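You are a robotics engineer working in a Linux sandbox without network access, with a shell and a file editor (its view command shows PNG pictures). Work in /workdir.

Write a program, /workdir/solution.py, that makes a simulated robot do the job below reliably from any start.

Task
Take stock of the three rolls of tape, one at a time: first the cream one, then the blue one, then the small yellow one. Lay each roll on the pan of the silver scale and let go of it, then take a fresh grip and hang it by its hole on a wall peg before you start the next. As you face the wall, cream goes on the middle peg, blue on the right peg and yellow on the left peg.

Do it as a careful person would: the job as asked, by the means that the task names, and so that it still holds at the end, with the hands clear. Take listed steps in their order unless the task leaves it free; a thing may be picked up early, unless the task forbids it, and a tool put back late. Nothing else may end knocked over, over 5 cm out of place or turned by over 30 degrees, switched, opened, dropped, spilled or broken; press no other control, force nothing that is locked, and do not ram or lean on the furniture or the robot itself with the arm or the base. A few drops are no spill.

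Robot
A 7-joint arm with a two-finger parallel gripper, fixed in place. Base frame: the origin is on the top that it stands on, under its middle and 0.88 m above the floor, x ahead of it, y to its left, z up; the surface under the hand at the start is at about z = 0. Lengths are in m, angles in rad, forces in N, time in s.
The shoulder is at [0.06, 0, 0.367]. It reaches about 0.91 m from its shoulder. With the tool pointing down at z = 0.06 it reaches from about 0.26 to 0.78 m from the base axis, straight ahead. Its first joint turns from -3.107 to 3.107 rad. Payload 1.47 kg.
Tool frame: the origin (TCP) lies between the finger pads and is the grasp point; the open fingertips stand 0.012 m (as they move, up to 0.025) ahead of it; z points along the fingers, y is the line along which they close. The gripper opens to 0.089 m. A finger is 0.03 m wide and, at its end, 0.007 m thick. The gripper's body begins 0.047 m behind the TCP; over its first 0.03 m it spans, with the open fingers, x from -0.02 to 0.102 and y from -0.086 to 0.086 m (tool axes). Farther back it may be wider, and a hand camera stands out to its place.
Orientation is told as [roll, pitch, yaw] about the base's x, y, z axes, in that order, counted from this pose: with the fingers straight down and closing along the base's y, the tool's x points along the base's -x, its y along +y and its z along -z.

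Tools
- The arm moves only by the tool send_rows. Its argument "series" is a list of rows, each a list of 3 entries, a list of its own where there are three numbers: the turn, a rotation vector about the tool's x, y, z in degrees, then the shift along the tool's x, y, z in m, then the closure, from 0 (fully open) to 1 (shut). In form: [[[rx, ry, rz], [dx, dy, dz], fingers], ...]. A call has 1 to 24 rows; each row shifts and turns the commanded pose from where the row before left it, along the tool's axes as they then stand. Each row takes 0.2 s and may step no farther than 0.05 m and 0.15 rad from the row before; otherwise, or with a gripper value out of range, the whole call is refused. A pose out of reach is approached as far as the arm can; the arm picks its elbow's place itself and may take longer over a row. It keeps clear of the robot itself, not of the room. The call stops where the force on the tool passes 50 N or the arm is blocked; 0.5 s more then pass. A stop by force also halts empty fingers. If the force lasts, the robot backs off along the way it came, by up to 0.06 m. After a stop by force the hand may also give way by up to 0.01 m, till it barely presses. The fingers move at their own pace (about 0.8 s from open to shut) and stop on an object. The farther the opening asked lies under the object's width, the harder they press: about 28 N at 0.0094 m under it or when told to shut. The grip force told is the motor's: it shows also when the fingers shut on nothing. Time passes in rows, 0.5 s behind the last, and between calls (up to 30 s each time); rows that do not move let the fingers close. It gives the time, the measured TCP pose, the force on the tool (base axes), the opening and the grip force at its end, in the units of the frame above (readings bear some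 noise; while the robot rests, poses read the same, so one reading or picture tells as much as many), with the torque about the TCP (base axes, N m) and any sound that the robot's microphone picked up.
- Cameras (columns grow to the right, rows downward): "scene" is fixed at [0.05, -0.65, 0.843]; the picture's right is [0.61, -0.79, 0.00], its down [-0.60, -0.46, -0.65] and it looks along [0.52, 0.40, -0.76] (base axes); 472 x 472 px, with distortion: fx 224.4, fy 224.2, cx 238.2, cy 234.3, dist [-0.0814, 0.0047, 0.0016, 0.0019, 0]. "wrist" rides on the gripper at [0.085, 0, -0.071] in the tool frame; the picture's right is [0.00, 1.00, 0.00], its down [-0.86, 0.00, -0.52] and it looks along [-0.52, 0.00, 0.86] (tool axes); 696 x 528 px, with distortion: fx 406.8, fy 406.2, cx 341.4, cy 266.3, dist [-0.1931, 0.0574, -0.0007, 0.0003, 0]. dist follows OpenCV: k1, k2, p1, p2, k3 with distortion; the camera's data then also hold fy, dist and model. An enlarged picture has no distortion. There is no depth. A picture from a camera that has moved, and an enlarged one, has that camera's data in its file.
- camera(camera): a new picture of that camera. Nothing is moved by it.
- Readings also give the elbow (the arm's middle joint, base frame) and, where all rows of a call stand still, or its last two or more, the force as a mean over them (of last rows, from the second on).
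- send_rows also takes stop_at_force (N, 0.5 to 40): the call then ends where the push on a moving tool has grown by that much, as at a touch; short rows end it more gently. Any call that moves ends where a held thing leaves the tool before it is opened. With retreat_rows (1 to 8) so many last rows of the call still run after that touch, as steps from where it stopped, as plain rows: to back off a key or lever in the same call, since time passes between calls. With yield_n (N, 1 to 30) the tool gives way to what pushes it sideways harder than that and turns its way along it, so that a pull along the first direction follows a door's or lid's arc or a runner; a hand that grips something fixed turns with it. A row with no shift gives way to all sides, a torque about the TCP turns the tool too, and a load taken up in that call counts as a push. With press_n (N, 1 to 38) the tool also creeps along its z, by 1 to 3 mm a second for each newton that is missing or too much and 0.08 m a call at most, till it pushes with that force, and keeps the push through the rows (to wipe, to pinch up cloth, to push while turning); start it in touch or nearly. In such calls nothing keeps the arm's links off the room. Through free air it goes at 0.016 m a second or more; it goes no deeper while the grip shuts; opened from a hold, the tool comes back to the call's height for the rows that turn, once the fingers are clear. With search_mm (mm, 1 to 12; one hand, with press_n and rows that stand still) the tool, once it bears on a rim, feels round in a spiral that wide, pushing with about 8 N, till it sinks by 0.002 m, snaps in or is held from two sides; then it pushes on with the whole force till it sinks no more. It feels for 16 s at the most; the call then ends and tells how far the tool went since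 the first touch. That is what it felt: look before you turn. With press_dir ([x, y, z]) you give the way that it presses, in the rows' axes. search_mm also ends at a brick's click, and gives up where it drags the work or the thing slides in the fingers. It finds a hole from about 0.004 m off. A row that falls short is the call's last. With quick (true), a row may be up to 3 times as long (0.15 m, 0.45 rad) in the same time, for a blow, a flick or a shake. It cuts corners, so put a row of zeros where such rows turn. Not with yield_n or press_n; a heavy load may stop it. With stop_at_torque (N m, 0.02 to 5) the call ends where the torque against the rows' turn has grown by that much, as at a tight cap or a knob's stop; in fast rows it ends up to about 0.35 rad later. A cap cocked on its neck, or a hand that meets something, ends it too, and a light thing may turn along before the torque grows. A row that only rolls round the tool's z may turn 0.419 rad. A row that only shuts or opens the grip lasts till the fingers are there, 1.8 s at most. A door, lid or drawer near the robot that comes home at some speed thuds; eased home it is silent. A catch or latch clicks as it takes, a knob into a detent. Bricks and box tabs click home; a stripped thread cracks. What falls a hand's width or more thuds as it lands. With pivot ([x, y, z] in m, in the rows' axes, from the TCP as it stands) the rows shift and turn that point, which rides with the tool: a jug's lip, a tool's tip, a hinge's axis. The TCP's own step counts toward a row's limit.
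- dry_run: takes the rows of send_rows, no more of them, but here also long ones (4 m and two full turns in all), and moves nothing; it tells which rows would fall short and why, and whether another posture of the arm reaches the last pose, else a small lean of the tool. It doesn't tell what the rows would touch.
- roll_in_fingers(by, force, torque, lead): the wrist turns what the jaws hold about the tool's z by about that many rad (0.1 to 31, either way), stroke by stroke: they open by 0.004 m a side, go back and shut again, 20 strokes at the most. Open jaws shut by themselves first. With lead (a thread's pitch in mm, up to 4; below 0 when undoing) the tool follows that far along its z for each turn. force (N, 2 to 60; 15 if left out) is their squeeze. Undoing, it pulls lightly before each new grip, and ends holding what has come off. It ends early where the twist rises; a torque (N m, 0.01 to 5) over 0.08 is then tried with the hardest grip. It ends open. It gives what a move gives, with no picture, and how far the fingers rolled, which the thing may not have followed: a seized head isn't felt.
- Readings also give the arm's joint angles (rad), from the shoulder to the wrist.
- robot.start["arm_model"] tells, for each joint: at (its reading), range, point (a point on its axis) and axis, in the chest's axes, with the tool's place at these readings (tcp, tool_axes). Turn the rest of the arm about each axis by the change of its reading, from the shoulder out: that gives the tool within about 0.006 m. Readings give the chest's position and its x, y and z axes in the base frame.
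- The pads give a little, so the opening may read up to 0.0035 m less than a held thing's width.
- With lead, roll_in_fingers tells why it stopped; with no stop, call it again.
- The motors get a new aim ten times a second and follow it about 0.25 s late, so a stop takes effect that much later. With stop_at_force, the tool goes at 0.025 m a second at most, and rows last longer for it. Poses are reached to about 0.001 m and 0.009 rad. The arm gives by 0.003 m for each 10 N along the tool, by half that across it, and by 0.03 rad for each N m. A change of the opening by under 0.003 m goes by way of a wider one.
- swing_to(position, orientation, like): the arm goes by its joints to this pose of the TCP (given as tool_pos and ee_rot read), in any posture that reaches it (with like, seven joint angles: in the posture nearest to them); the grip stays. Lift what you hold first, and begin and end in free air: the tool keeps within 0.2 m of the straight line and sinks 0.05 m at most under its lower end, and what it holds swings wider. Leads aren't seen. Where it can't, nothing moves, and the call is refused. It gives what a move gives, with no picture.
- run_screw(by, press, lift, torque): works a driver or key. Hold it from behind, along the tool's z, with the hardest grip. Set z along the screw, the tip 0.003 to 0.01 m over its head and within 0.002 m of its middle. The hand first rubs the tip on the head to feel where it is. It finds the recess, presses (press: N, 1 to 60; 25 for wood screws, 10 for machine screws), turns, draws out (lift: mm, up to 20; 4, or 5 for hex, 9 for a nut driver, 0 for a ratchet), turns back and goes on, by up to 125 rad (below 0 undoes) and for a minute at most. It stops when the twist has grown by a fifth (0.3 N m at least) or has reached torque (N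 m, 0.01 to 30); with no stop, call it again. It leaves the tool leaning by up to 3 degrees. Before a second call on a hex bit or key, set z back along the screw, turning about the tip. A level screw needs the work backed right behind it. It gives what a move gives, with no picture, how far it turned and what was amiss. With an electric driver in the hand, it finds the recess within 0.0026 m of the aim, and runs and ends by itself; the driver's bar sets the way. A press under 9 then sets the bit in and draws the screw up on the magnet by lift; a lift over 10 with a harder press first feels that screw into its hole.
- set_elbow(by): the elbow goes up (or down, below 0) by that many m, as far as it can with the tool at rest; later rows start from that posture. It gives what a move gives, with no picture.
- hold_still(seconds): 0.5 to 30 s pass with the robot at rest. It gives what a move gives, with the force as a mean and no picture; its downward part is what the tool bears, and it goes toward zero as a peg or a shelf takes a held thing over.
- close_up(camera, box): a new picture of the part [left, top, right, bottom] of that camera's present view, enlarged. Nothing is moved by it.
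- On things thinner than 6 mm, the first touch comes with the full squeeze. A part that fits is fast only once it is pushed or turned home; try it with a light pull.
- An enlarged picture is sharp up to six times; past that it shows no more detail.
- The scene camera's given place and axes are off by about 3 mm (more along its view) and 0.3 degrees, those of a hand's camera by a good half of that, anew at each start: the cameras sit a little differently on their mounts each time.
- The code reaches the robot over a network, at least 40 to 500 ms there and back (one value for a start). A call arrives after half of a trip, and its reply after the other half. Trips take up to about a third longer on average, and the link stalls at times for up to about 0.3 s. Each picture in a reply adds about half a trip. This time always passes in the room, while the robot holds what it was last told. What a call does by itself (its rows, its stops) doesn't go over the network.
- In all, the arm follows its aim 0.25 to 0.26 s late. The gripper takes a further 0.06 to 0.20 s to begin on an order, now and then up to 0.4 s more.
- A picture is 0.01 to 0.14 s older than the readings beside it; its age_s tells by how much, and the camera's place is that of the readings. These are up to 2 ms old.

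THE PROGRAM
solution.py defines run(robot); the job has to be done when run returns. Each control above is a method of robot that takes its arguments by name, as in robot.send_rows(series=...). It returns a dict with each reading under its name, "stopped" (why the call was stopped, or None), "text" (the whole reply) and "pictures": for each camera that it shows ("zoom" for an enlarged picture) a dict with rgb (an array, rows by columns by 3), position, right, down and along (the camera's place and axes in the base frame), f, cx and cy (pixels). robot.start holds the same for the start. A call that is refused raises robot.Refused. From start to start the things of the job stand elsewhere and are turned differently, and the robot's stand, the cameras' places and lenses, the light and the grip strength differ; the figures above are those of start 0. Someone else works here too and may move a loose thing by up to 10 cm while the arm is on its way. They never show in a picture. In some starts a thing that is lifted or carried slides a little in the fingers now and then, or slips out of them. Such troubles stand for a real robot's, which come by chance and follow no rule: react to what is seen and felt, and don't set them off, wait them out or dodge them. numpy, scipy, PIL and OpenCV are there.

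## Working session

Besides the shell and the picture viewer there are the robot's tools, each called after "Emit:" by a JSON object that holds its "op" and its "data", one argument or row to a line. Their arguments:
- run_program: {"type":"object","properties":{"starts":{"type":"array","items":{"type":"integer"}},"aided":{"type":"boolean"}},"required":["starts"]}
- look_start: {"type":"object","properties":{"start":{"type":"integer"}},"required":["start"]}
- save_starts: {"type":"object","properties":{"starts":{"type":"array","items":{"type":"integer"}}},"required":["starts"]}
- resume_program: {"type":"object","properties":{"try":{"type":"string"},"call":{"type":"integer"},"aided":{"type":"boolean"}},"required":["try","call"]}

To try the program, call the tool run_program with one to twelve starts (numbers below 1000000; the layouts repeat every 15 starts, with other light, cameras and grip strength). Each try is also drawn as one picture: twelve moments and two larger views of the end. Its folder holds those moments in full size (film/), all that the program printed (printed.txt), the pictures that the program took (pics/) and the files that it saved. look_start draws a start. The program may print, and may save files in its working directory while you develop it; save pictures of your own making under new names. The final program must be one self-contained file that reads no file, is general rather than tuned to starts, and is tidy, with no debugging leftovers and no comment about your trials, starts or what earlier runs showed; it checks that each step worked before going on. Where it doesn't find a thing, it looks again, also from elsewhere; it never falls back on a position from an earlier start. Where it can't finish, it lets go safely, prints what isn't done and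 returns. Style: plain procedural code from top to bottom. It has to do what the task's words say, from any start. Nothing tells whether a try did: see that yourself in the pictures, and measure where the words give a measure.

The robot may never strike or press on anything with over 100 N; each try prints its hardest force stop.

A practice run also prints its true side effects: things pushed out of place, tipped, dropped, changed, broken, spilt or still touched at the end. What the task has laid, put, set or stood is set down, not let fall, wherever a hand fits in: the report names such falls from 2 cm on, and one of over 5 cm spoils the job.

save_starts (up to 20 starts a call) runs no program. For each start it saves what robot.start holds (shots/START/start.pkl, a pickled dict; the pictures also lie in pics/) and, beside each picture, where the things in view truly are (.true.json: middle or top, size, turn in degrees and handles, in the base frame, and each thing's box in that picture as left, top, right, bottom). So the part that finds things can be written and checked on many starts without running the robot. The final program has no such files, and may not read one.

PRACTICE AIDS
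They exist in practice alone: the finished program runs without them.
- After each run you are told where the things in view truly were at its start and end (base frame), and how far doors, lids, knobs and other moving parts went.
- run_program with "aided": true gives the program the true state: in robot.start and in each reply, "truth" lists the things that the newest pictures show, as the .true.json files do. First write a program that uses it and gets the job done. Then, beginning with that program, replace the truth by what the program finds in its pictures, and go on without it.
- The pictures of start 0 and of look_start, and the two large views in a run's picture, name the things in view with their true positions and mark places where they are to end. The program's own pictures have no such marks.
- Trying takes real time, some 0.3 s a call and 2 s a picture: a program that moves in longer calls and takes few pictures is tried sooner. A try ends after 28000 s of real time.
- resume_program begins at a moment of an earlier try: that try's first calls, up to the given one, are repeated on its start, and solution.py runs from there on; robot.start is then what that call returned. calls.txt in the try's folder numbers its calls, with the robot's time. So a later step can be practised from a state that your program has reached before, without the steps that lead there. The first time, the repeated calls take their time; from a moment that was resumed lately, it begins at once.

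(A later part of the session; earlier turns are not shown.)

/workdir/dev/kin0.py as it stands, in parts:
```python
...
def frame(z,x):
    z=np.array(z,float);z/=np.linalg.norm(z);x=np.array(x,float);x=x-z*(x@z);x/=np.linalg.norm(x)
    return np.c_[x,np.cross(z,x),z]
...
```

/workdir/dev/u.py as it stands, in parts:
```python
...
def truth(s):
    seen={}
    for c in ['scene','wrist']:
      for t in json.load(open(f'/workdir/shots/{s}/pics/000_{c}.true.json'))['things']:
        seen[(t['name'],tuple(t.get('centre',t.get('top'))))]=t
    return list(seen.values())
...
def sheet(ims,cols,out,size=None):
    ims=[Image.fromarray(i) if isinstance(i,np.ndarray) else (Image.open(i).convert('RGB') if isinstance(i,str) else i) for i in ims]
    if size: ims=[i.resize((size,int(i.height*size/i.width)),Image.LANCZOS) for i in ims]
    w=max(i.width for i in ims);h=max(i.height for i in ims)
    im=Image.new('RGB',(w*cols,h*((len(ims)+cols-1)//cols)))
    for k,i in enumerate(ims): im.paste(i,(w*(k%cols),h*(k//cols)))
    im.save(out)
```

View /tmp/a.png

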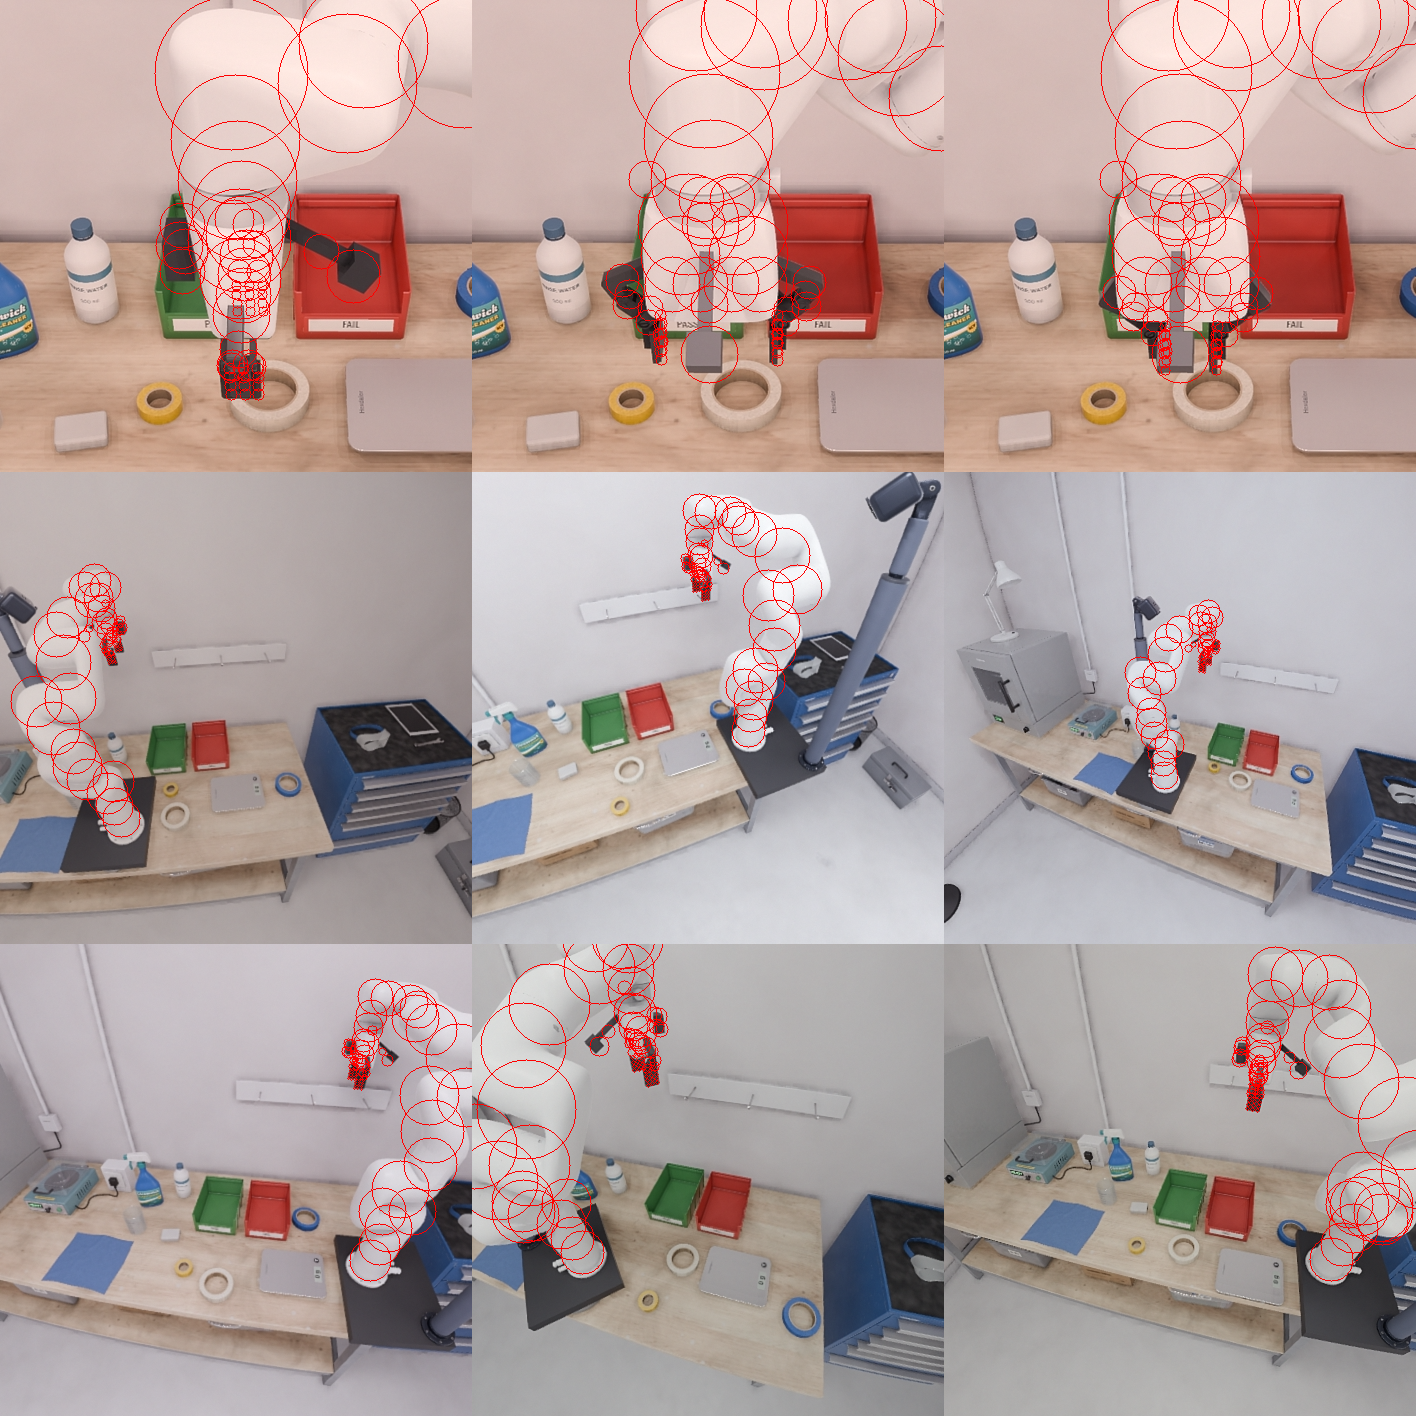

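```bash
cd /workdir/dev; cat > p0_head.py <<'EOF'
"""Weigh three rolls of tape, one at a time, and hang each on its wall peg."""
import warnings

import cv2
import numpy as np
from scipy import ndimage
from scipy.spatial.transform import Rotation

UP = np.array([0.0, 0.0, 1.0])
TOOL_DOWN = np.diag([-1.0, 1.0, -1.0])

# The rolls in the order of the job: radii of the tape, its core and the hole; pegs count from the left.
ROLLS = {
    "cream": {"outer": 0.056, "core": 0.041, "hole": 0.038, "thick": 0.025, "peg": 1},
    "blue": {"outer": 0.056, "core": 0.041, "hole": 0.038, "thick": 0.025, "peg": 2},
    "yellow": {"outer": 0.031, "core": 0.019, "hole": 0.016, "thick": 0.019, "peg": 0},
}
SCALE_HALF = np.array([0.095, 0.075])
SCALE_TOP = 0.018
PAN_OFFSET = 0.025
# A peg's centre line as (out from the rail, up): a rod with a raised tip.
PEG_LINE = np.array([[0.0, 0.0], [0.080, 0.0], [0.092, 0.014]])
PEG_RADIUS = 0.003
RAIL_DEPTH = 0.015

# The robot's own stand and camera mast, and the hand camera in the tool frame.
PLATE_MIDDLE = np.array([0.005, 0.043, 0.085])
PLATE_HALF = np.array([0.140, 0.178, 0.016])
MAST = np.array([-0.10, 0.165])
CAMERA_PLACE = np.array([0.085, 0.0, -0.071])
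CAMERA_AXES = np.array([[0.0, 1.0, 0.0], [-0.856, 0.0, -0.517], [-0.517, 0.0, 0.856]])
WIDE_OPEN = 0.089

# Balls that wrap the arm when all joints read zero: link (-1 is the foot), x, y, z, radius.
ARM_BALLS = np.array([
    [-1, 0.060, 0.000, 0.140, 0.062], [-1, 0.060, 0.000, 0.210, 0.058], [0, 0.060, 0.000, 0.285, 0.058],
    [0, 0.060, -0.015, 0.367, 0.062], [1, 0.060, 0.065, 0.367, 0.060], [1, 0.060, 0.050, 0.450, 0.062],
    [1, 0.060, 0.000, 0.530, 0.055], [2, 0.080, 0.000, 0.600, 0.055], [2, 0.113, 0.010, 0.660, 0.058],
    [3, 0.113, -0.060, 0.660, 0.055], [3, 0.060, -0.050, 0.715, 0.062], [3, 0.035, 0.000, 0.790, 0.050],
    [4, 0.035, 0.000, 0.860, 0.048], [4, 0.035, -0.045, 0.930, 0.045], [4, 0.035, -0.060, 1.000, 0.045],
    [5, 0.035, 0.010, 1.002, 0.045], [5, -0.041, 0.000, 1.002, 0.048], [5, -0.025, 0.000, 1.050, 0.052],
])

ARM = {}     # the arm's kinematic chain
NOW = {}     # the latest readings, and what the hand holds
ROOM = {}    # all that has been seen of the room
RANDOM = np.random.default_rng(0)

EOF
cat > p1_core.py <<'EOF'

# ---------------------------------------------------------------- geometry

def unit(v):
    v = np.asarray(v, float)
    return v / np.linalg.norm(v, axis=-1, keepdims=True)


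def turn(axis, angle):
    return Rotation.from_rotvec(unit(axis) * angle).as_matrix()


def level(angle):
    return np.array([np.cos(angle), np.sin(angle), 0.0])


def frame_along(z):
    """Axes (as columns) whose third one is z."""
    z = unit(z)
    x = unit(np.cross(z, UP if abs(z[2]) < 0.9 else level(0.0)))
    return np.column_stack([x, np.cross(z, x), z])


def box_distance(offsets, half):
    d = np.abs(offsets) - half
    return np.linalg.norm(np.maximum(d, 0), axis=-1) + np.minimum(d.max(-1), 0)


def segment_distance(points, a, b):
    along = np.clip((points - a) @ (b - a) / ((b - a) @ (b - a)), 0, 1)
    return np.linalg.norm(points - a - along[..., None] * (b - a), axis=-1)


def roll_distance(points, name, centre, axis):
    size = ROLLS[name]
    along = (points - centre) @ axis
    radial = np.sqrt(np.maximum(((points - centre) ** 2).sum(-1) - along ** 2, 0))
    offsets = np.stack([radial - (size["outer"] + size["hole"]) / 2, along], -1)
    return box_distance(offsets, np.array([size["outer"] - size["hole"], size["thick"]]) / 2)


def circle(centre, axis, radius, count):
    angles = np.arange(count) * 2 * np.pi / count
    return centre + radius * np.column_stack([np.cos(angles), np.sin(angles)]) @ frame_along(axis)[:, :2].T


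def at_wall(right, out, height):
    """The point so far to the right (facing the wall), out from the wall and above the bench."""
    return right * ROOM["right"] + (out + ROOM["wall"]) * ROOM["out"] + height * UP


def peg_points(foot):
    return foot + PEG_LINE @ np.array([ROOM["out"], UP])


# ---------------------------------------------------------------- the arm's kinematics

def load_arm(start):
    model = start["arm_model"]
    chest, origin = np.array(start["chest axes"]).T, np.array(start["chest position"])
    axes = unit(np.array(model["axis"]) @ chest.T)
    cross = np.array([np.cross(np.eye(3), axis) for axis in axes])
    ARM.update(at=np.array(model["at"]), limits=np.array(model["range"]).T, axes=axes, cross=cross,
               points=np.array(model["point"]) @ chest.T + origin, tcp=chest @ model["tcp"] + origin,
               tool=chest @ np.array(model["tool_axes"]).T)
    turns, shifts = link_poses(np.zeros(7))
    links = ARM_BALLS[:, 0].astype(int)
    ARM["balls"] = np.einsum("kji,kj->ki", turns[0, links], ARM_BALLS[:, 1:4] - shifts[0, links])


def link_poses(joints):
    """Turn and shift of the seven links, and last of the foot, for each row of joint angles."""
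    change = np.atleast_2d(joints) - ARM["at"]
    turns, shifts = np.tile(np.eye(3), (len(change), 8, 1, 1)), np.zeros((len(change), 8, 3))
    for i, (cross, point) in enumerate(zip(ARM["cross"], ARM["points"])):
        angle = change[:, i, None, None]
        turns[:, i] = turns[:, i - 1] @ (np.eye(3) + np.sin(angle) * cross + (1 - np.cos(angle)) * (cross @ cross))
        shifts[:, i] = (turns[:, i - 1] - turns[:, i]) @ point + shifts[:, i - 1]
    return turns, shifts


def tool_poses(joints):
    turns, shifts = link_poses(joints)
    return turns[:, 6] @ ARM["tcp"] + shifts[:, 6], turns[:, 6] @ ARM["tool"]


def solve_joints(places, axes, seeds, rounds=40):
    """Joint angles near the seeds for these tool poses, and which of them were reached."""
    joints = np.array(np.atleast_2d(seeds), float)
    places, axes = np.broadcast_to(places, (len(joints), 3)), np.broadcast_to(axes, (len(joints), 3, 3))
    todo = np.arange(len(joints))
    for _ in range(rounds):
        turns, shifts = link_poses(joints[todo])
        tcp = turns[:, 6] @ ARM["tcp"] + shifts[:, 6]
        twist = Rotation.from_matrix(axes[todo] @ (turns[:, 6] @ ARM["tool"]).transpose(0, 2, 1)).as_rotvec()
        error = np.hstack([places[todo] - tcp, 0.3 * twist])
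        spins = np.einsum("nkij,kj->nki", turns[:, :7], ARM["axes"])
        pivots = np.einsum("nkij,kj->nki", turns[:, :7], ARM["points"]) + shifts[:, :7]
        rates = np.concatenate([np.cross(spins, tcp[:, None] - pivots), 0.3 * spins], 2)
        step = (rates @ np.linalg.solve(rates.transpose(0, 2, 1) @ rates + 4e-4 * np.eye(6), error[..., None]))[..., 0]
        step /= np.maximum(1, np.abs(step).max(1, keepdims=True) / 0.4)
        joints[todo] = np.clip(joints[todo] + step, ARM["limits"][0] + 0.08, ARM["limits"][1] - 0.08)
        todo = todo[np.linalg.norm(error, axis=1) > 2e-4]
        if not len(todo):
            break
    return joints, ~np.isin(np.arange(len(joints)), todo)


def elbow_up_seeds(places, axes):
    """Rough, slightly scattered elbow-up postures for these tool poses."""
    wrist = places - 0.25 * axes[:, :, 2] - ARM["points"][1]
    reach = np.clip(np.linalg.norm(wrist, axis=1), 0.18, 0.62)
    bend = np.arccos((reach ** 2 - 0.298 ** 2 - 0.351 ** 2) / (2 * 0.298 * 0.351))
    seeds = RANDOM.normal(0, [0.3, 0.1, 0.5, 0.05, 1.0, 0.1, 0], (len(places), 7))
    seeds[:, 0] += np.arctan2(wrist[:, 1], wrist[:, 0])
    seeds[:, 1] += np.arctan2(np.hypot(wrist[:, 0], wrist[:, 1]), wrist[:, 2]) - 0.55 * bend - 0.18
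    seeds[:, 3] += bend + 0.4
    seeds[:, 5] += np.pi - np.arccos(np.clip(-axes[:, 2, 2], -1, 1)) - seeds[:, 1] - seeds[:, 3]
    rest = tool_poses(seeds)[1].transpose(0, 2, 1) @ axes
    seeds[:, 6] = np.arctan2(rest[:, 1, 0] - rest[:, 0, 1], rest[:, 0, 0] + rest[:, 1, 1])
    return seeds


# ---------------------------------------------------------------- clearances

def fingertip(opening):
    """How far the fingertips stand ahead of the TCP; they swing on links."""
    return np.sqrt(0.055 ** 2 - (opening / 2 - 0.009) ** 2) - 0.030


def hand_balls(opening, held=None):
    """Balls (x, y, z, radius) in the tool frame: the hand's body, and the pads with what they hold."""
    gap, tip = opening / 2, fingertip(opening)
    body = [(0, 0, -0.165, 0.043), (0, -0.045, -0.165, 0.014), (0.087, 0, -0.076, 0.022), (0.060, 0, -0.105, 0.015)]
    pads = []
    for side in (-1, 1):
        pads += [(x, side * (gap + 0.0035), tip - z, 0.005) for x in (-0.011, 0, 0.011) for z in (0.004, 0.017, 0.030)]
        body += [(x, side * (gap + 0.011), tip - 0.044, 0.011) for x in (-0.008, 0.008)]
        body += [(0, side * (gap + 0.026), tip - 0.061, 0.015), (0, side * (0.041 + 0.72 * gap), tip - 0.081, 0.014),
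                 (0, side * 0.034, -0.066, 0.022), (0, side * 0.012, -0.066, 0.022), (0, side * 0.026, -0.095, 0.031),
                 (0, side * 0.020, -0.128, 0.038), (-0.045, side * 0.012, -0.090, 0.018),
                 (-0.045, side * 0.012, -0.115, 0.018)]
    if held:
        name, centre, axis = held
        size = ROLLS[name]
        radius = size["thick"] / 2
        pads += [(*point, radius) for point in circle(centre, axis, size["outer"] - radius + 0.002, 16)]
    return np.array(body), np.array(pads)


def robot_balls(joints, opening, held=None):
    """Centres of the balls of arm, hand body and pads for each posture; their radii; where the pads begin."""
    turns, shifts = link_poses(joints)
    links = ARM_BALLS[:, 0].astype(int)
    arm = np.einsum("nkij,kj->nki", turns[:, links], ARM["balls"]) + shifts[:, links]
    body, pads = hand_balls(opening, held)
    hand = np.vstack([body, pads])
    tips = (hand[:, :3] @ ARM["tool"].T + ARM["tcp"]) @ turns[:, 6].transpose(0, 2, 1) + shifts[:, 6, None]
    return np.concatenate([arm, tips], 1), np.r_[ARM_BALLS[:, 4], hand[:, 3]], len(ARM_BALLS) + len(body)


def obstacle_distances(points):
    """Distance of the points from each known obstacle, by its name."""
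    found = {"bench": points[..., 2], "plate": box_distance(points - PLATE_MIDDLE, PLATE_HALF),
             "mast": np.linalg.norm(points[..., :2] - MAST, axis=-1) - 0.04,
             "mast head": np.linalg.norm(points - [*MAST, 1.1], axis=-1) - 0.15}
    if "wall" in ROOM:
        out = points @ ROOM["out"] - ROOM["wall"]
        found["wall"] = out - RAIL_DEPTH
        if "pegs" not in ROOM:
            found["peg room"] = np.maximum(out - 0.12, points[..., 2] - 0.5)
    for i, foot in enumerate(ROOM.get("pegs", [])):
        root, bend, tip = peg_points(foot)
        found["peg", i] = np.minimum(segment_distance(points, root, bend), segment_distance(points, bend, tip)) - PEG_RADIUS
    for name, (centre, axis) in ROOM["rolls"].items():
        found[name] = roll_distance(points, name, centre, axis)
    if "scale" in ROOM:
        middle, axes = ROOM["scale"]
        found["scale"] = box_distance((points - middle) @ axes + SCALE_TOP * UP, np.r_[SCALE_HALF, SCALE_TOP])
    if "clutter" in ROOM:
        corner, cell, grid = ROOM["clutter"]
        cells = np.moveaxis((points - corner) / cell, -1, 0)
        above = np.maximum(cells[2] - grid.shape[2], 0) * cell
        found["clutter"] = np.hypot(ndimage.map_coordinates(grid, cells, order=1, mode="nearest"), above)
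    else:
        found["clutter"] = points[..., 2] - 0.30
    return found


def clearance(joints, opening, held=None, touching=()):
    """Least free room round the robot in each posture; pads and load may be close to what they are touching."""
    joints = np.atleast_2d(joints)
    if len(joints) > 1500:
        return np.concatenate([clearance(part, opening, held, touching) for part in np.array_split(joints, 2)])
    centres, radii, first_pad = robot_balls(joints, opening, held)
    first_hand, first_free = len(ARM_BALLS), 6
    padded = radii + 0.012 * (np.arange(len(radii)) < first_hand)
    least = np.full(len(joints), np.inf)
    for name, distance in obstacle_distances(centres[:, first_free:]).items():
        room = distance - padded[first_free:]
        if name in touching:
            room = room[:, :(first_hand if name in ROLLS else first_pad) - first_free]
        least = np.minimum(least, room.min(1))
    for near, far in ((slice(0, 8), slice(13, None)), (slice(8, 14), slice(first_hand, None))):
        apart = np.linalg.norm(centres[:, near, None] - centres[:, None, far], axis=-1) - radii[near, None] - radii[far]
        least = np.minimum(least, apart.min((1, 2)) + 0.005)
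    return least


# ---------------------------------------------------------------- moving

def note(reply):
    NOW.update(place=np.array(reply["tool_pos"]), joints=np.array(reply["joint angles"]), opening=reply["grip_width"],
               axes=Rotation.from_euler("xyz", reply["ee_rot"]).as_matrix() @ TOOL_DOWN,
               force=np.array(reply["wrist_force"]), stopped=reply["stopped"])
    return not reply["stopped"]


def postures(places, axes, tries=3):
    """Postures for the tool poses: their joint angles, and the index of the pose that each one reaches."""
    index = np.tile(np.arange(len(places)), tries + 1)
    seeds = elbow_up_seeds(places[index], axes[index])
    seeds[:len(places), :6] = NOW["joints"][:6]
    joints, reached = solve_joints(places[index], axes[index], seeds)
    return joints[reached], index[reached]


def effort(joints):
    """A cost for postures that are far from the present one, twisted, stretched or near a joint's end."""
    slack = np.minimum(joints - ARM["limits"][0], ARM["limits"][1] - joints)
    travel = np.linalg.norm((joints - NOW["joints"]) * [1, 1, 1, 1, 0.6, 0.6, 0.35], axis=1)
    return (0.5 * travel + 0.35 * joints[:, 2] ** 2 + 0.1 * joints[:, 4] ** 2
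            + 4 * np.maximum(0.35 - slack, 0).sum(1) + 2 * np.maximum(0.9 - joints[:, 3], 0))


def ways_clear(starts, ends, needed):
    """Which straight joint moves keep the room that needed(postures) asks for."""
    starts, ends = np.broadcast_arrays(np.atleast_2d(starts), np.atleast_2d(ends))
    clear = np.ones(len(starts), bool)
    fine = int(np.abs((ends - starts) * [1, 1, 1, 1, 0.6, 0.6, 0.3]).max(initial=0) / 0.025) + 3
    for count in (5, fine):
        if clear.any():
            steps = np.linspace(starts[clear], ends[clear], count, axis=1).reshape(-1, 7)
            fits = clearance(steps, NOW["opening"], NOW["held"]) >= needed(steps)
            clear[clear] = fits.reshape(-1, count).all(1)
    return clear


def plan_way(goal, margin=0.035):
    """Waypoints in joint space from the present posture to the goal, or None."""
    start = NOW["joints"]
    ends = np.array([start, goal])
    end_places, end_room = tool_poses(ends)[0], clearance(ends, NOW["opening"], NOW["held"]) - 0.004

    def needed(joints):
        away = np.linalg.norm(tool_poses(joints)[0][:, None] - end_places, axis=-1)
        return np.minimum(margin, (end_room + 0.15 * np.maximum(away - 0.03, 0)).min(1))

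    if ways_clear(start, goal, needed)[0]:
        return [goal]
    for spread in (0.15, 0.3, 0.5, 0.8):
        vias = start + RANDOM.uniform(0.1, 0.9, (250, 1)) * (goal - start) + RANDOM.normal(0, spread, (250, 7))
        vias = np.clip(vias, ARM["limits"][0] + 0.1, ARM["limits"][1] - 0.1)
        vias = vias[clearance(vias, NOW["opening"], NOW["held"]) > margin]
        vias = vias[np.argsort(np.linalg.norm(vias - start, axis=1) + np.linalg.norm(vias - goal, axis=1))][:60]
        from_start, to_goal = ways_clear(start, vias, needed), ways_clear(vias, goal, needed)
        if (from_start & to_goal).any():
            return [vias[from_start & to_goal][0], goal]
        pairs = np.array([(a, b) for a in vias[from_start][:6] for b in vias[to_goal][:6]]).reshape(-1, 2, 7)
        linked = pairs[ways_clear(pairs[:, 0], pairs[:, 1], needed)]
        if len(linked) and spread > 0.2:
            return [*linked[0], goal]
    return None


def swing(robot, joints, pose=None):
    place, axes = pose or [part[0] for part in tool_poses(joints)]
    with warnings.catch_warnings():
        warnings.simplefilter("ignore")
        angles = Rotation.from_matrix(axes @ TOOL_DOWN).as_euler("xyz")
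    try:
        return note(robot.swing_to(position=place.tolist(), orientation=angles.tolist(), like=joints.tolist()))
    except robot.Refused as why:
        print("DBG refused", why, np.round(joints, 2).tolist())
        return False


def travel(robot, goal):
    """Go to a posture on a clear way, in legs short enough for the arm to keep to the plan."""
    way = plan_way(goal)
    if way is None:
        print("DBG no way")
        return False
    last = NOW["joints"]
    for corner in way:
        legs = int(np.abs((corner - last) * [1, 1, 1, 1, 0.7, 0.7, 0.4]).max() / 0.6) + 1
        for joints in np.linspace(last, corner, legs + 1)[1:]:
            if not swing(robot, joints):
                return False
            print("DBG   off plan %.2f" % np.abs(NOW["joints"] - joints).max()) if np.abs(NOW["joints"] - joints).max() > 0.1 else None
        last = corner
    return True


def straight_rows(place, axes, step):
    """Rows of send_rows for a straight move from the present pose."""
    shift = place - NOW["place"]
    twist = Rotation.from_matrix(NOW["axes"].T @ axes).as_rotvec()
    count = min(24, int(max(np.linalg.norm(shift) / step, np.linalg.norm(twist) / 0.08)) + 1)
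    stands = [NOW["axes"] @ Rotation.from_rotvec(twist * i / count).as_matrix() for i in range(count)]
    return [[np.degrees(twist / count).tolist(), (shift / count @ stand).tolist(), NOW["closure"]] for stand in stands]


def move_straight(robot, place, axes=None, step=0.015, guard=None):
    """Move the tool in a straight line; with a guard (N) a touch ends the move. True if it arrived."""
    rows = straight_rows(place, NOW["axes"] if axes is None else axes, step)
    options = {"stop_at_force": guard} if guard else {}
    return note(robot.send_rows(series=rows, **options)) and np.linalg.norm(NOW["place"] - place) < 0.004


def set_fingers(robot, opening):
    NOW["closure"] = float(np.clip(1 - opening / WIDE_OPEN, 0, 1))
    note(robot.send_rows(series=[[[0, 0, 0], [0, 0, 0], NOW["closure"]]]))

EOF
cat > p2_pic.py <<'EOF'

# ---------------------------------------------------------------- pictures

def project(view, points):
    """Pixels of the points; those well outside the field of view land far off the picture."""
    local = (points - view["position"]) @ view["axes"].T
    depth = np.maximum(local[..., 2], 1e-4)
    x, y = np.clip(local[..., 0] / depth, -9, 9), np.clip(local[..., 1] / depth, -9, 9)
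    k1, k2, p1, p2, k3 = view.get("dist", np.zeros(5))
    r2 = np.minimum(x * x + y * y, 2.5)
    gain = 1 + r2 * (k1 + r2 * (k2 + r2 * k3))
    u = x * gain + 2 * p1 * x * y + p2 * (r2 + 2 * x * x)
    v = y * gain + 2 * p2 * x * y + p1 * (r2 + 2 * y * y)
    return np.stack([view["cx"] + view["f"] * u, view["cy"] + view.get("fy", view["f"]) * v], -1).astype(np.float32)


def sample(image, pixels):
    """The image's values at the pixels (zero outside it)."""
    flat = pixels.reshape(-1, 2)
    padded = np.zeros((-(-len(flat) // 1024) * 1024, 2), np.float32)
    padded[:len(flat)] = flat
    values = cv2.remap(image, padded.reshape(-1, 1024, 2), None, cv2.INTER_LINEAR)
    return values.reshape(len(padded), -1)[:len(flat)].reshape(pixels.shape[:-1] + image.shape[2:])


def outline_mask(view, solids):
    """Mask of the pixels that the convex solids, each given by points, cover."""
    mask = np.zeros(view["rgb"].shape[:2], np.uint8)
    for points in solids:
        points = points[(points - view["position"]) @ view["axes"][2] > 0.015]
        if len(points) > 2:
            cv2.fillConvexPoly(mask, cv2.convexHull(np.round(project(view, points)).astype(np.int32)), 1)
    return mask > 0


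def box_points(middle, axes, half):
    steps = np.linspace(-1, 1, 7)
    return middle + (np.stack(np.meshgrid(steps, steps, [-1, 1]), -1).reshape(-1, 3) * half) @ axes.T


def robot_solids():
    centres, radii, first_pad = robot_balls(NOW["joints"], NOW["opening"])
    shell = unit(box_points(0, np.eye(3), 1.0)[::3])
    solids = [centre + 1.15 * radius * shell for centre, radius in zip(centres[0, :14], radii)]
    gap, tip = NOW["opening"] / 2, fingertip(NOW["opening"])
    for side in (-1, 1):
        for middle, half in (([0, gap + 0.004, tip - 0.025], [0.018, 0.0065, 0.027]),
                             ([0, gap + 0.022, tip - 0.056], [0.019, 0.021, 0.024]), ([0, 0.04, -0.06], [0.022, 0.05, 0.016])):
            solids.append(box_points(NOW["place"] + NOW["axes"] @ (np.array(middle) * [1, side, 1]), NOW["axes"], half))
    return solids


def prepare(picture):
    """A view: the picture with its log colours and a mask of what the robot itself doesn't hide."""
    view = dict(picture, axes=np.array([picture["right"], picture["down"], picture["along"]]))
    logs = np.log(cv2.GaussianBlur(picture["rgb"].astype(np.float32), (0, 0), 0.8) + 8)
    red, green, blue = np.moveaxis(logs, -1, 0)
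    view["colour"] = np.dstack([logs.mean(2), red - blue, green - (red + blue) / 2])
    view["free"] = (~outline_mask(view, robot_solids())).astype(np.float32)
    view["free"][[0, 1, -2, -1]] = view["free"][:, [0, 1, -2, -1]] = 0
    if "grey" not in ROOM:
        light, warm, tint = np.moveaxis(view["colour"], -1, 0)
        pale = view["colour"][(light > np.median(light) - 0.3) & (np.abs(warm) < 0.35) & (np.abs(tint) < 0.1)]
        counts, edges = np.histogram(pale[:, 1], np.arange(-0.2, 0.35, 0.005))
        counts = ndimage.gaussian_filter1d(counts.astype(float), 3)
        peaks = (counts == ndimage.maximum_filter1d(counts, 15)) & (counts > 0.3 * counts.max())
        ROOM["grey"] = np.median(pale[np.abs(pale[:, 1] - edges[:-1][peaks][0]) < 0.03], axis=0) * [0, 1, 1]
    view["colour"] -= ROOM["grey"].astype(np.float32)
    return view


def snapshot(robot):
    return prepare(robot.camera(camera="wrist")["pictures"]["wrist"])


def is_wood(colour):
    return (colour[..., 1] > 0.085) & (colour[..., 1] < 0.55) & (np.abs(colour[..., 2] - 0.02) < 0.06)


def is_grey(colour):
    return (np.abs(colour[..., 1] + 0.03) < 0.10) & (np.abs(colour[..., 2]) < 0.05)


def plane_points(middle, half, cell, axes=np.eye(3)):
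    """A square grid of points in the plane of the first two axes; columns run along the first."""
    steps = np.arange(-round(half / cell), round(half / cell) + 1) * cell
    return middle + steps[None, :, None] * axes[:, 0] + steps[:, None, None] * axes[:, 1]


def look_at(robot, target, eyes):
    """Take a picture of the target from one of these camera places; the earlier ones are preferred."""
    upper_middle = turn([1, 0, 0], -0.13) @ CAMERA_AXES
    places, axes, rank = [], [], []
    for i, eye in enumerate(eyes):
        for spin in np.arange(0, 2 * np.pi, np.pi / 8):
            axes.append(frame_along(target - eye) @ turn(UP, spin) @ upper_middle)
            places.append(eye - axes[-1] @ CAMERA_PLACE)
            rank.append(i)
    joints, index = postures(np.array(places), np.array(axes))
    roomy = clearance(joints, NOW["opening"], NOW["held"]) > 0.03
    joints, index = joints[roomy], index[roomy]
    for i in np.argsort(effort(joints) + 0.6 * np.array(rank)[index])[:5]:
        if travel(robot, joints[i]):
            return snapshot(robot)
    return None


# ---------------------------------------------------------------- the wall

def find_wall(views):
    """The wall rises behind the nearest long edge of the bench that lies well away from the robot."""
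    cell = 0.004
    grid = plane_points(np.zeros(3), 1.1, cell)
    points, normals = [], []
    for view in views:
        pixels = project(view, grid)
        colour, free = sample(view["colour"], pixels), sample(view["free"], pixels) > 0.99
        wood = ndimage.binary_opening(is_wood(colour) & free, iterations=2)
        grey = ndimage.binary_opening(is_grey(colour) & free, iterations=5)
        slope = np.stack(np.gradient(ndimage.gaussian_filter(wood.astype(float), 3))[::-1], -1)
        rim = wood & ~ndimage.binary_erosion(wood) & ndimage.binary_dilation(grey, iterations=5)
        points.append(grid[rim][:, :2])
        normals.append(unit(slope[rim] + 1e-9))
    points, normals = np.vstack(points), np.vstack(normals)
    edges = []
    for angle in np.radians(np.arange(0, 360, 1.0)):
        out = level(angle)[:2]
        facing = points[(normals @ out > 0.9) & (points @ out < -0.35)]
        if len(facing) > 30:
            counts = (np.abs((facing @ out)[:, None] - facing[::3] @ out) < 0.006).sum(0)
            edges.append((counts.max(), out, facing[::3][counts.argmax()] @ out))
    longest = max([count for count, _, _ in edges], default=0)
    if longest * cell < 0.2:
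        return False
    nearest = max(offset for count, _, offset in edges if count > 0.4 * longest)
    _, out, offset = max((edge for edge in edges if edge[2] > nearest - 0.12), key=lambda edge: edge[0])
    for tolerance in (0.012, 0.008, 0.005):
        inliers = points[(normals @ out > 0.85) & (np.abs(points @ out - offset) < tolerance)]
        across = np.linalg.svd(inliers - inliers.mean(0), full_matrices=False)[2][1]
        out = across * np.sign(across @ out)
        offset = inliers.mean(0) @ out
    ROOM.update(out=np.r_[out, 0], right=np.cross(UP, np.r_[out, 0]), wall=offset - cell / 2)
    return True

EOF
cat > t3.py <<'EOF'
from u import start,truth,sheet
exec(open('p0_head.py').read()+open('p1_core.py').read()+open('p2_pic.py').read())
ims=[]
for s in range(55):
    st=start(s);ROOM.clear();ROOM['rolls']={};load_arm(st);note(st);NOW['held']=None
    v=prepare(st['pictures']['wrist'])
    ok=find_wall([v])
    pg=[t for t in truth(s) if 'peg' in t['name']][0]
    o=level(np.radians(pg['yaw']-90))
    if ok: print(s,ROOM['grey'][1:].round(3),'ang %.2f'%np.degrees(np.cross(o,ROOM['out'])[2]),'dot %.1f'%(o@ROOM['out']),'peg out %.4f'%(np.array(pg['top'])@ROOM['out']-ROOM['wall']),end=' | ' if s%2==0 else '\n')
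    else: print(s,'FAIL')
    im=v['rgb'].copy();im[v['free']<.5]//=3;im[v['free']<.5,1]+=60;im[is_wood(v['colour']),2]=0;ims.append(im)
sheet(ims[:12],4,'/tmp/a.png',400)
EOF
python3 t3.py
```

```text
0 [-0.005 -0.017] ang 0.21 dot 1.0 peg out 0.0588 | 1 [ 0.017 -0.004] ang -0.08 dot 1.0 peg out 0.0620
2 FAIL
3 [ 0.021 -0.017] ang 0.16 dot 1.0 peg out 0.0592
4 [ 0.019 -0.022] ang -0.63 dot 1.0 peg out 0.0642 | 5 [ 0.08  -0.031] ang -0.62 dot 1.0 peg out 0.0613
6 [ 0.028 -0.013] ang 1.11 dot 1.0 peg out 0.0714 | 7 [-0.013 -0.019] ang -0.13 dot 1.0 peg out 0.0574
8 [ 0.019 -0.02 ] ang 0.02 dot 1.0 peg out 0.0663 | 9 [ 0.006 -0.023] ang 0.28 dot 1.0 peg out 0.0635
10 [ 0.009 -0.019] ang -0.17 dot 1.0 peg out 0.0560 | 11 [-0.05  -0.033] ang -0.26 dot 1.0 peg out 0.0602
12 FAIL
13 [ 0.025 -0.019] ang 0.07 dot 1.0 peg out 0.0640
14 [ 0.007 -0.029] ang -0.03 dot 1.0 peg out 0.0619 | 15 [-0.003 -0.029] ang 0.02 dot 1.0 peg out 0.0562
16 [-0.011 -0.034] ang -0.07 dot 1.0 peg out 0.0550 | 17 [-0.031 -0.019] ang -0.19 dot 1.0 peg out 0.0595
18 [ 0.021 -0.016] ang -0.60 dot 1.0 peg out 0.0556 | 19 [ 0.016 -0.025] ang 0.02 dot 1.0 peg out 0.0630
20 FAIL
21 FAIL
22 [-0.047 -0.01 ] ang 0.28 dot 1.0 peg out 0.0660 | 23 [ 0.029 -0.024] ang 0.05 dot 1.0 peg out 0.0673
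24 [-0.006 -0.019] ang -0.05 dot 1.0 peg out 0.0615 | 25 [ 0.021 -0.039] ang -57.29 dot -0.0 peg out -0.0433
26 FAIL
27 [-0.046 -0.001] ang 0.08 dot 1.0 peg out 0.0686
28 [ 0.025 -0.02 ] ang -0.04 dot 1.0 peg out 0.0643 | 29 [ 0.023 -0.015] ang 0.59 dot 1.0 peg out 0.0691
30 [ 0.014 -0.028] ang -0.01 dot 1.0 peg out 0.0558 | 31 [ 0.037 -0.027] ang 0.00 dot 1.0 peg out 0.0635
32 [-0.02  -0.038] ang -0.10 dot 1.0 peg out 0.0546 | 33 [ 0.043 -0.018] ang -0.03 dot 1.0 peg out 0.0645
34 [ 0.088 -0.029] ang 0.18 dot 1.0 peg out 0.0585 | 35 [ 0.004 -0.015] ang -0.24 dot 1.0 peg out 0.0641
36 FAIL
37 [ 0.009 -0.017] ang -0.34 dot 1.0 peg out 0.0582
38 [ 0.009 -0.01 ] ang 0.01 dot 1.0 peg out 0.0581 | 39 [-0.051 -0.005] ang 3.84 dot 1.0 peg out 0.0957
40 [-0.038 -0.022] ang 0.17 dot 1.0 peg out 0.0560 | 41 FAIL
42 FAIL
43 [0.062 0.   ] ang 0.93 dot 1.0 peg out 0.0787
44 [-0.012 -0.01 ] ang 0.36 dot 1.0 peg out 0.0622 | 45 [-0.035 -0.02 ] ang 0.01 dot 1.0 peg out 0.0601
46 [ 0.013 -0.018] ang -0.52 dot 1.0 peg out 0.0641 | 47 FAIL
48 [-0.016 -0.013] ang -0.21 dot 1.0 peg out 0.0573 | 49 [ 0.043 -0.028] ang -1.25 dot 1.0 peg out 0.0668
50 [ 0.048 -0.029] ang -2.68 dot 1.0 peg out 0.0735 | 51 [ 0.004 -0.029] ang 0.21 dot 1.0 peg out 0.0627
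52 [ 0.072 -0.028] ang 0.24 dot 1.0 peg out 0.0630 | 53 [-0.018 -0.024] ang 0.26 dot 1.0 peg out 0.0689
54 [-0.051 -0.019] ang 0.20 dot 1.0 peg out 0.0551 | 
```

View /tmp/a.png

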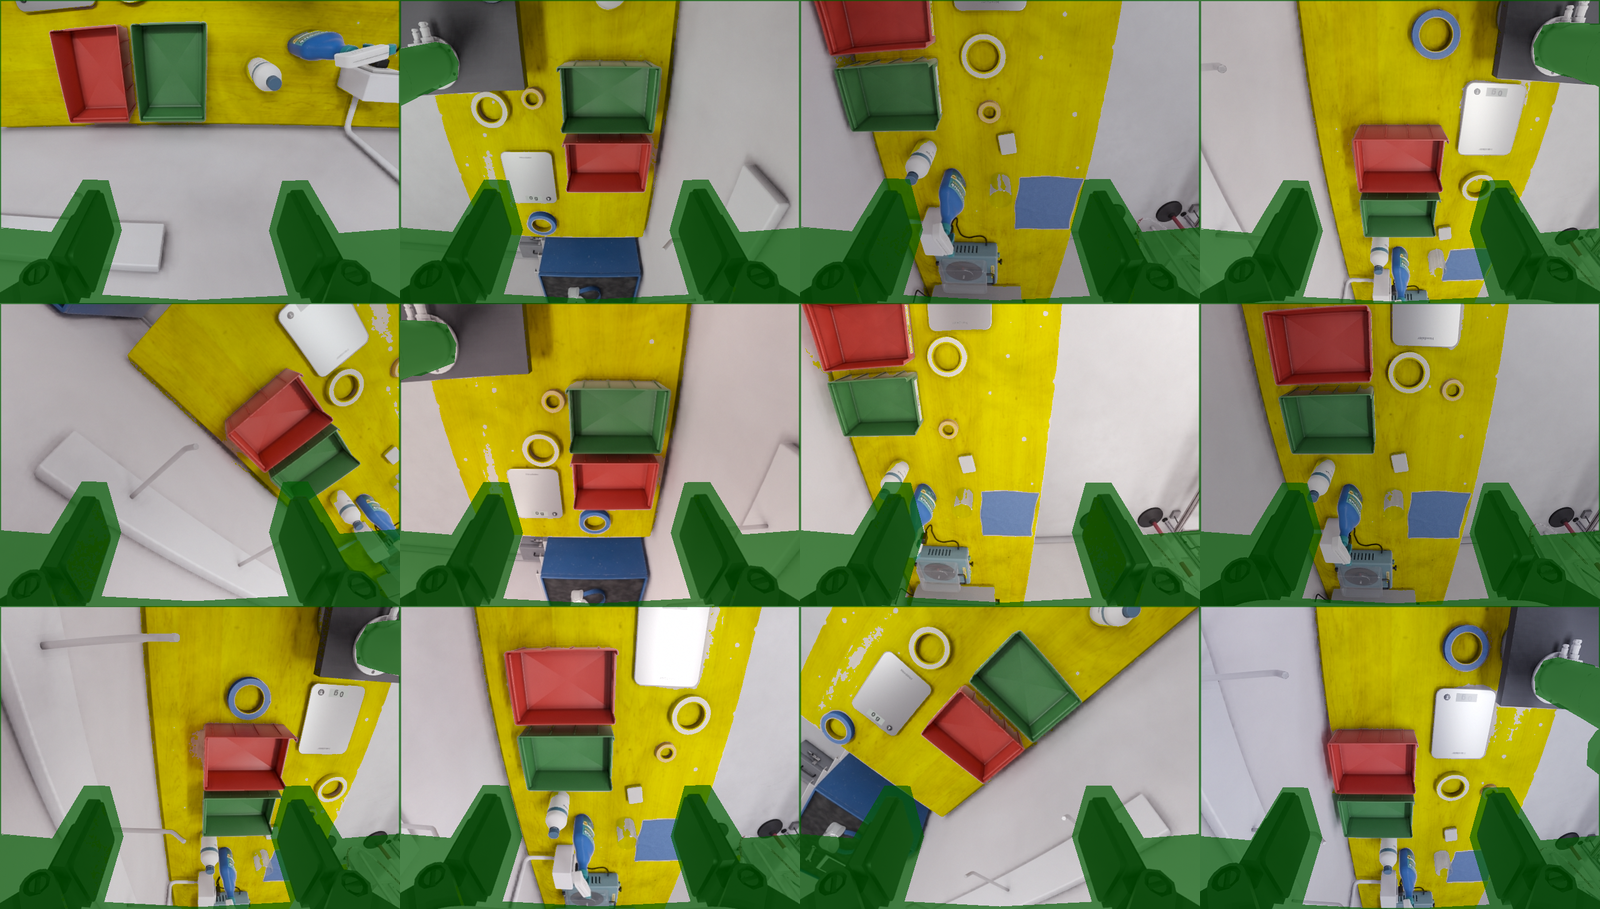

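```bash
cd /workdir/dev; python3 - <<'EOF'
s=open('p2_pic.py').read()
s=s.replace('''        for middle, half in (([0, gap + 0.004, tip - 0.025], [0.018, 0.0065, 0.027]),
                             ([0, gap + 0.022, tip - 0.056], [0.019, 0.021, 0.024]), ([0, 0.04, -0.06], [0.022, 0.05, 0.016])):
''','''        for middle, half in (([0, gap + 0.0035, tip - 0.022], [0.017, 0.0055, 0.023]),
                             ([0, gap + 0.011, tip - 0.046], [0.018, 0.010, 0.011]),
                             ([0, gap + 0.022, tip - 0.064], [0.012, 0.020, 0.014])):
''')
s=s.replace('''    return prepare(robot.camera(camera="wrist")["pictures"]["wrist"])''','''    picture = robot.camera(camera="wrist")["pictures"]["wrist"]
    dbg_save(picture)  # DBG
    return prepare(picture)''')
open('p2_pic.py','w').write(s)
s=open('p1_core.py').read()
s=s.replace('''            found["peg room"] = np.maximum(out - 0.12, points[..., 2] - 0.5)
''','''            found["peg room"] = np.maximum(out - 0.12, points[..., 2] - 0.5)
    else:
        found["wall"] = 0.50 - np.linalg.norm(points[..., :2], axis=-1)
''')
open('p1_core.py','w').write(s)
EOF
cat > dbg.py <<'EOF'
DBG = {"n": 0, "tag": ""}
def dbg_save(picture):
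    import pickle
    DBG["n"] += 1
    p = dict(picture); p["jpg"] = cv2.imencode(".png", p.pop("rgb"))[1]
    pickle.dump({"pic": p, "now": dict(NOW), "tag": DBG["tag"], "room": {k: v for k, v in ROOM.items() if k not in ("clutter", "views")}}, open("v%03d.pkl" % DBG["n"], "wb"))
EOF
cat > ex2.py <<'EOF'
def run(robot):
    import time,pickle
    st=robot.start
    pickle.dump({k:v for k,v in st.items() if k!='pictures'},open('st.pkl','wb'))
    ROOM['rolls']={};load_arm(st);note(st);NOW.update(held=None,closure=0.0)
    DBG['tag']='around';dbg_save(st['pictures']['wrist'])
    views=[prepare(st['pictures']['wrist'])]
    base=ARM['points'][0]*[1,1,0];az=np.arctan2(*(NOW['place']-base)[1::-1])
    t0=time.process_time()
    sg=-np.sign(az)
    for d in (-1.1*sg,0,1.1*sg):
        u=level(az+d)
        v=look_at(robot,base+0.40*u,[base+r*u+h*UP for r,h in((.28,.62),(.24,.66),(.32,.58))])
        print(d,v is not None,NOW['joints'],time.process_time()-t0)
        if v: views.append(v)
    print(find_wall(views),ROOM['out'],ROOM['wall'])
    pegs=[np.array(t['top']) for t in st['truth'] if 'middle' in t['name']]
    s0=pegs[0]@ROOM['right'] if pegs else (-0.25 if ROOM['out'][1]>0 else .45)
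    DBG['tag']='wall'
    for ds in (-.2,0,.2):
        v=look_at(robot,at_wall(s0+ds*.5,0,.42),[at_wall(s0+ds,o,h) for o,h in((.33,.65),(.28,.65),(.36,.72))])
        print(ds,v is not None,NOW['joints'],time.process_time()-t0)
    DBG['tag']='peg'
    sp=s0+(-.2 if s0>0 else -.0)
    for ds in (-.12,.12):
        v=look_at(robot,at_wall(sp,0.07,.44),[at_wall(sp+ds,o,h) for o,h in((.24,.56),(.27,.62),(.30,.65))])
        print(ds,v is not None,NOW['joints'],time.process_time()-t0)
    DBG['tag']='bench'
    for ds,o in ((-.25,.45),(-.1,.25),(.2,.25)):
        v=look_at(robot,at_wall(s0+ds,0.35,0),[at_wall(s0+ds,o,h) for h in(.5,.58,.65)])
        print(ds,v is not None,NOW['joints'],time.process_time()-t0)
EOF
cat p0_head.py dbg.py p1_core.py p2_pic.py ex2.py > ../solution.py
```

```text
(no output)
```

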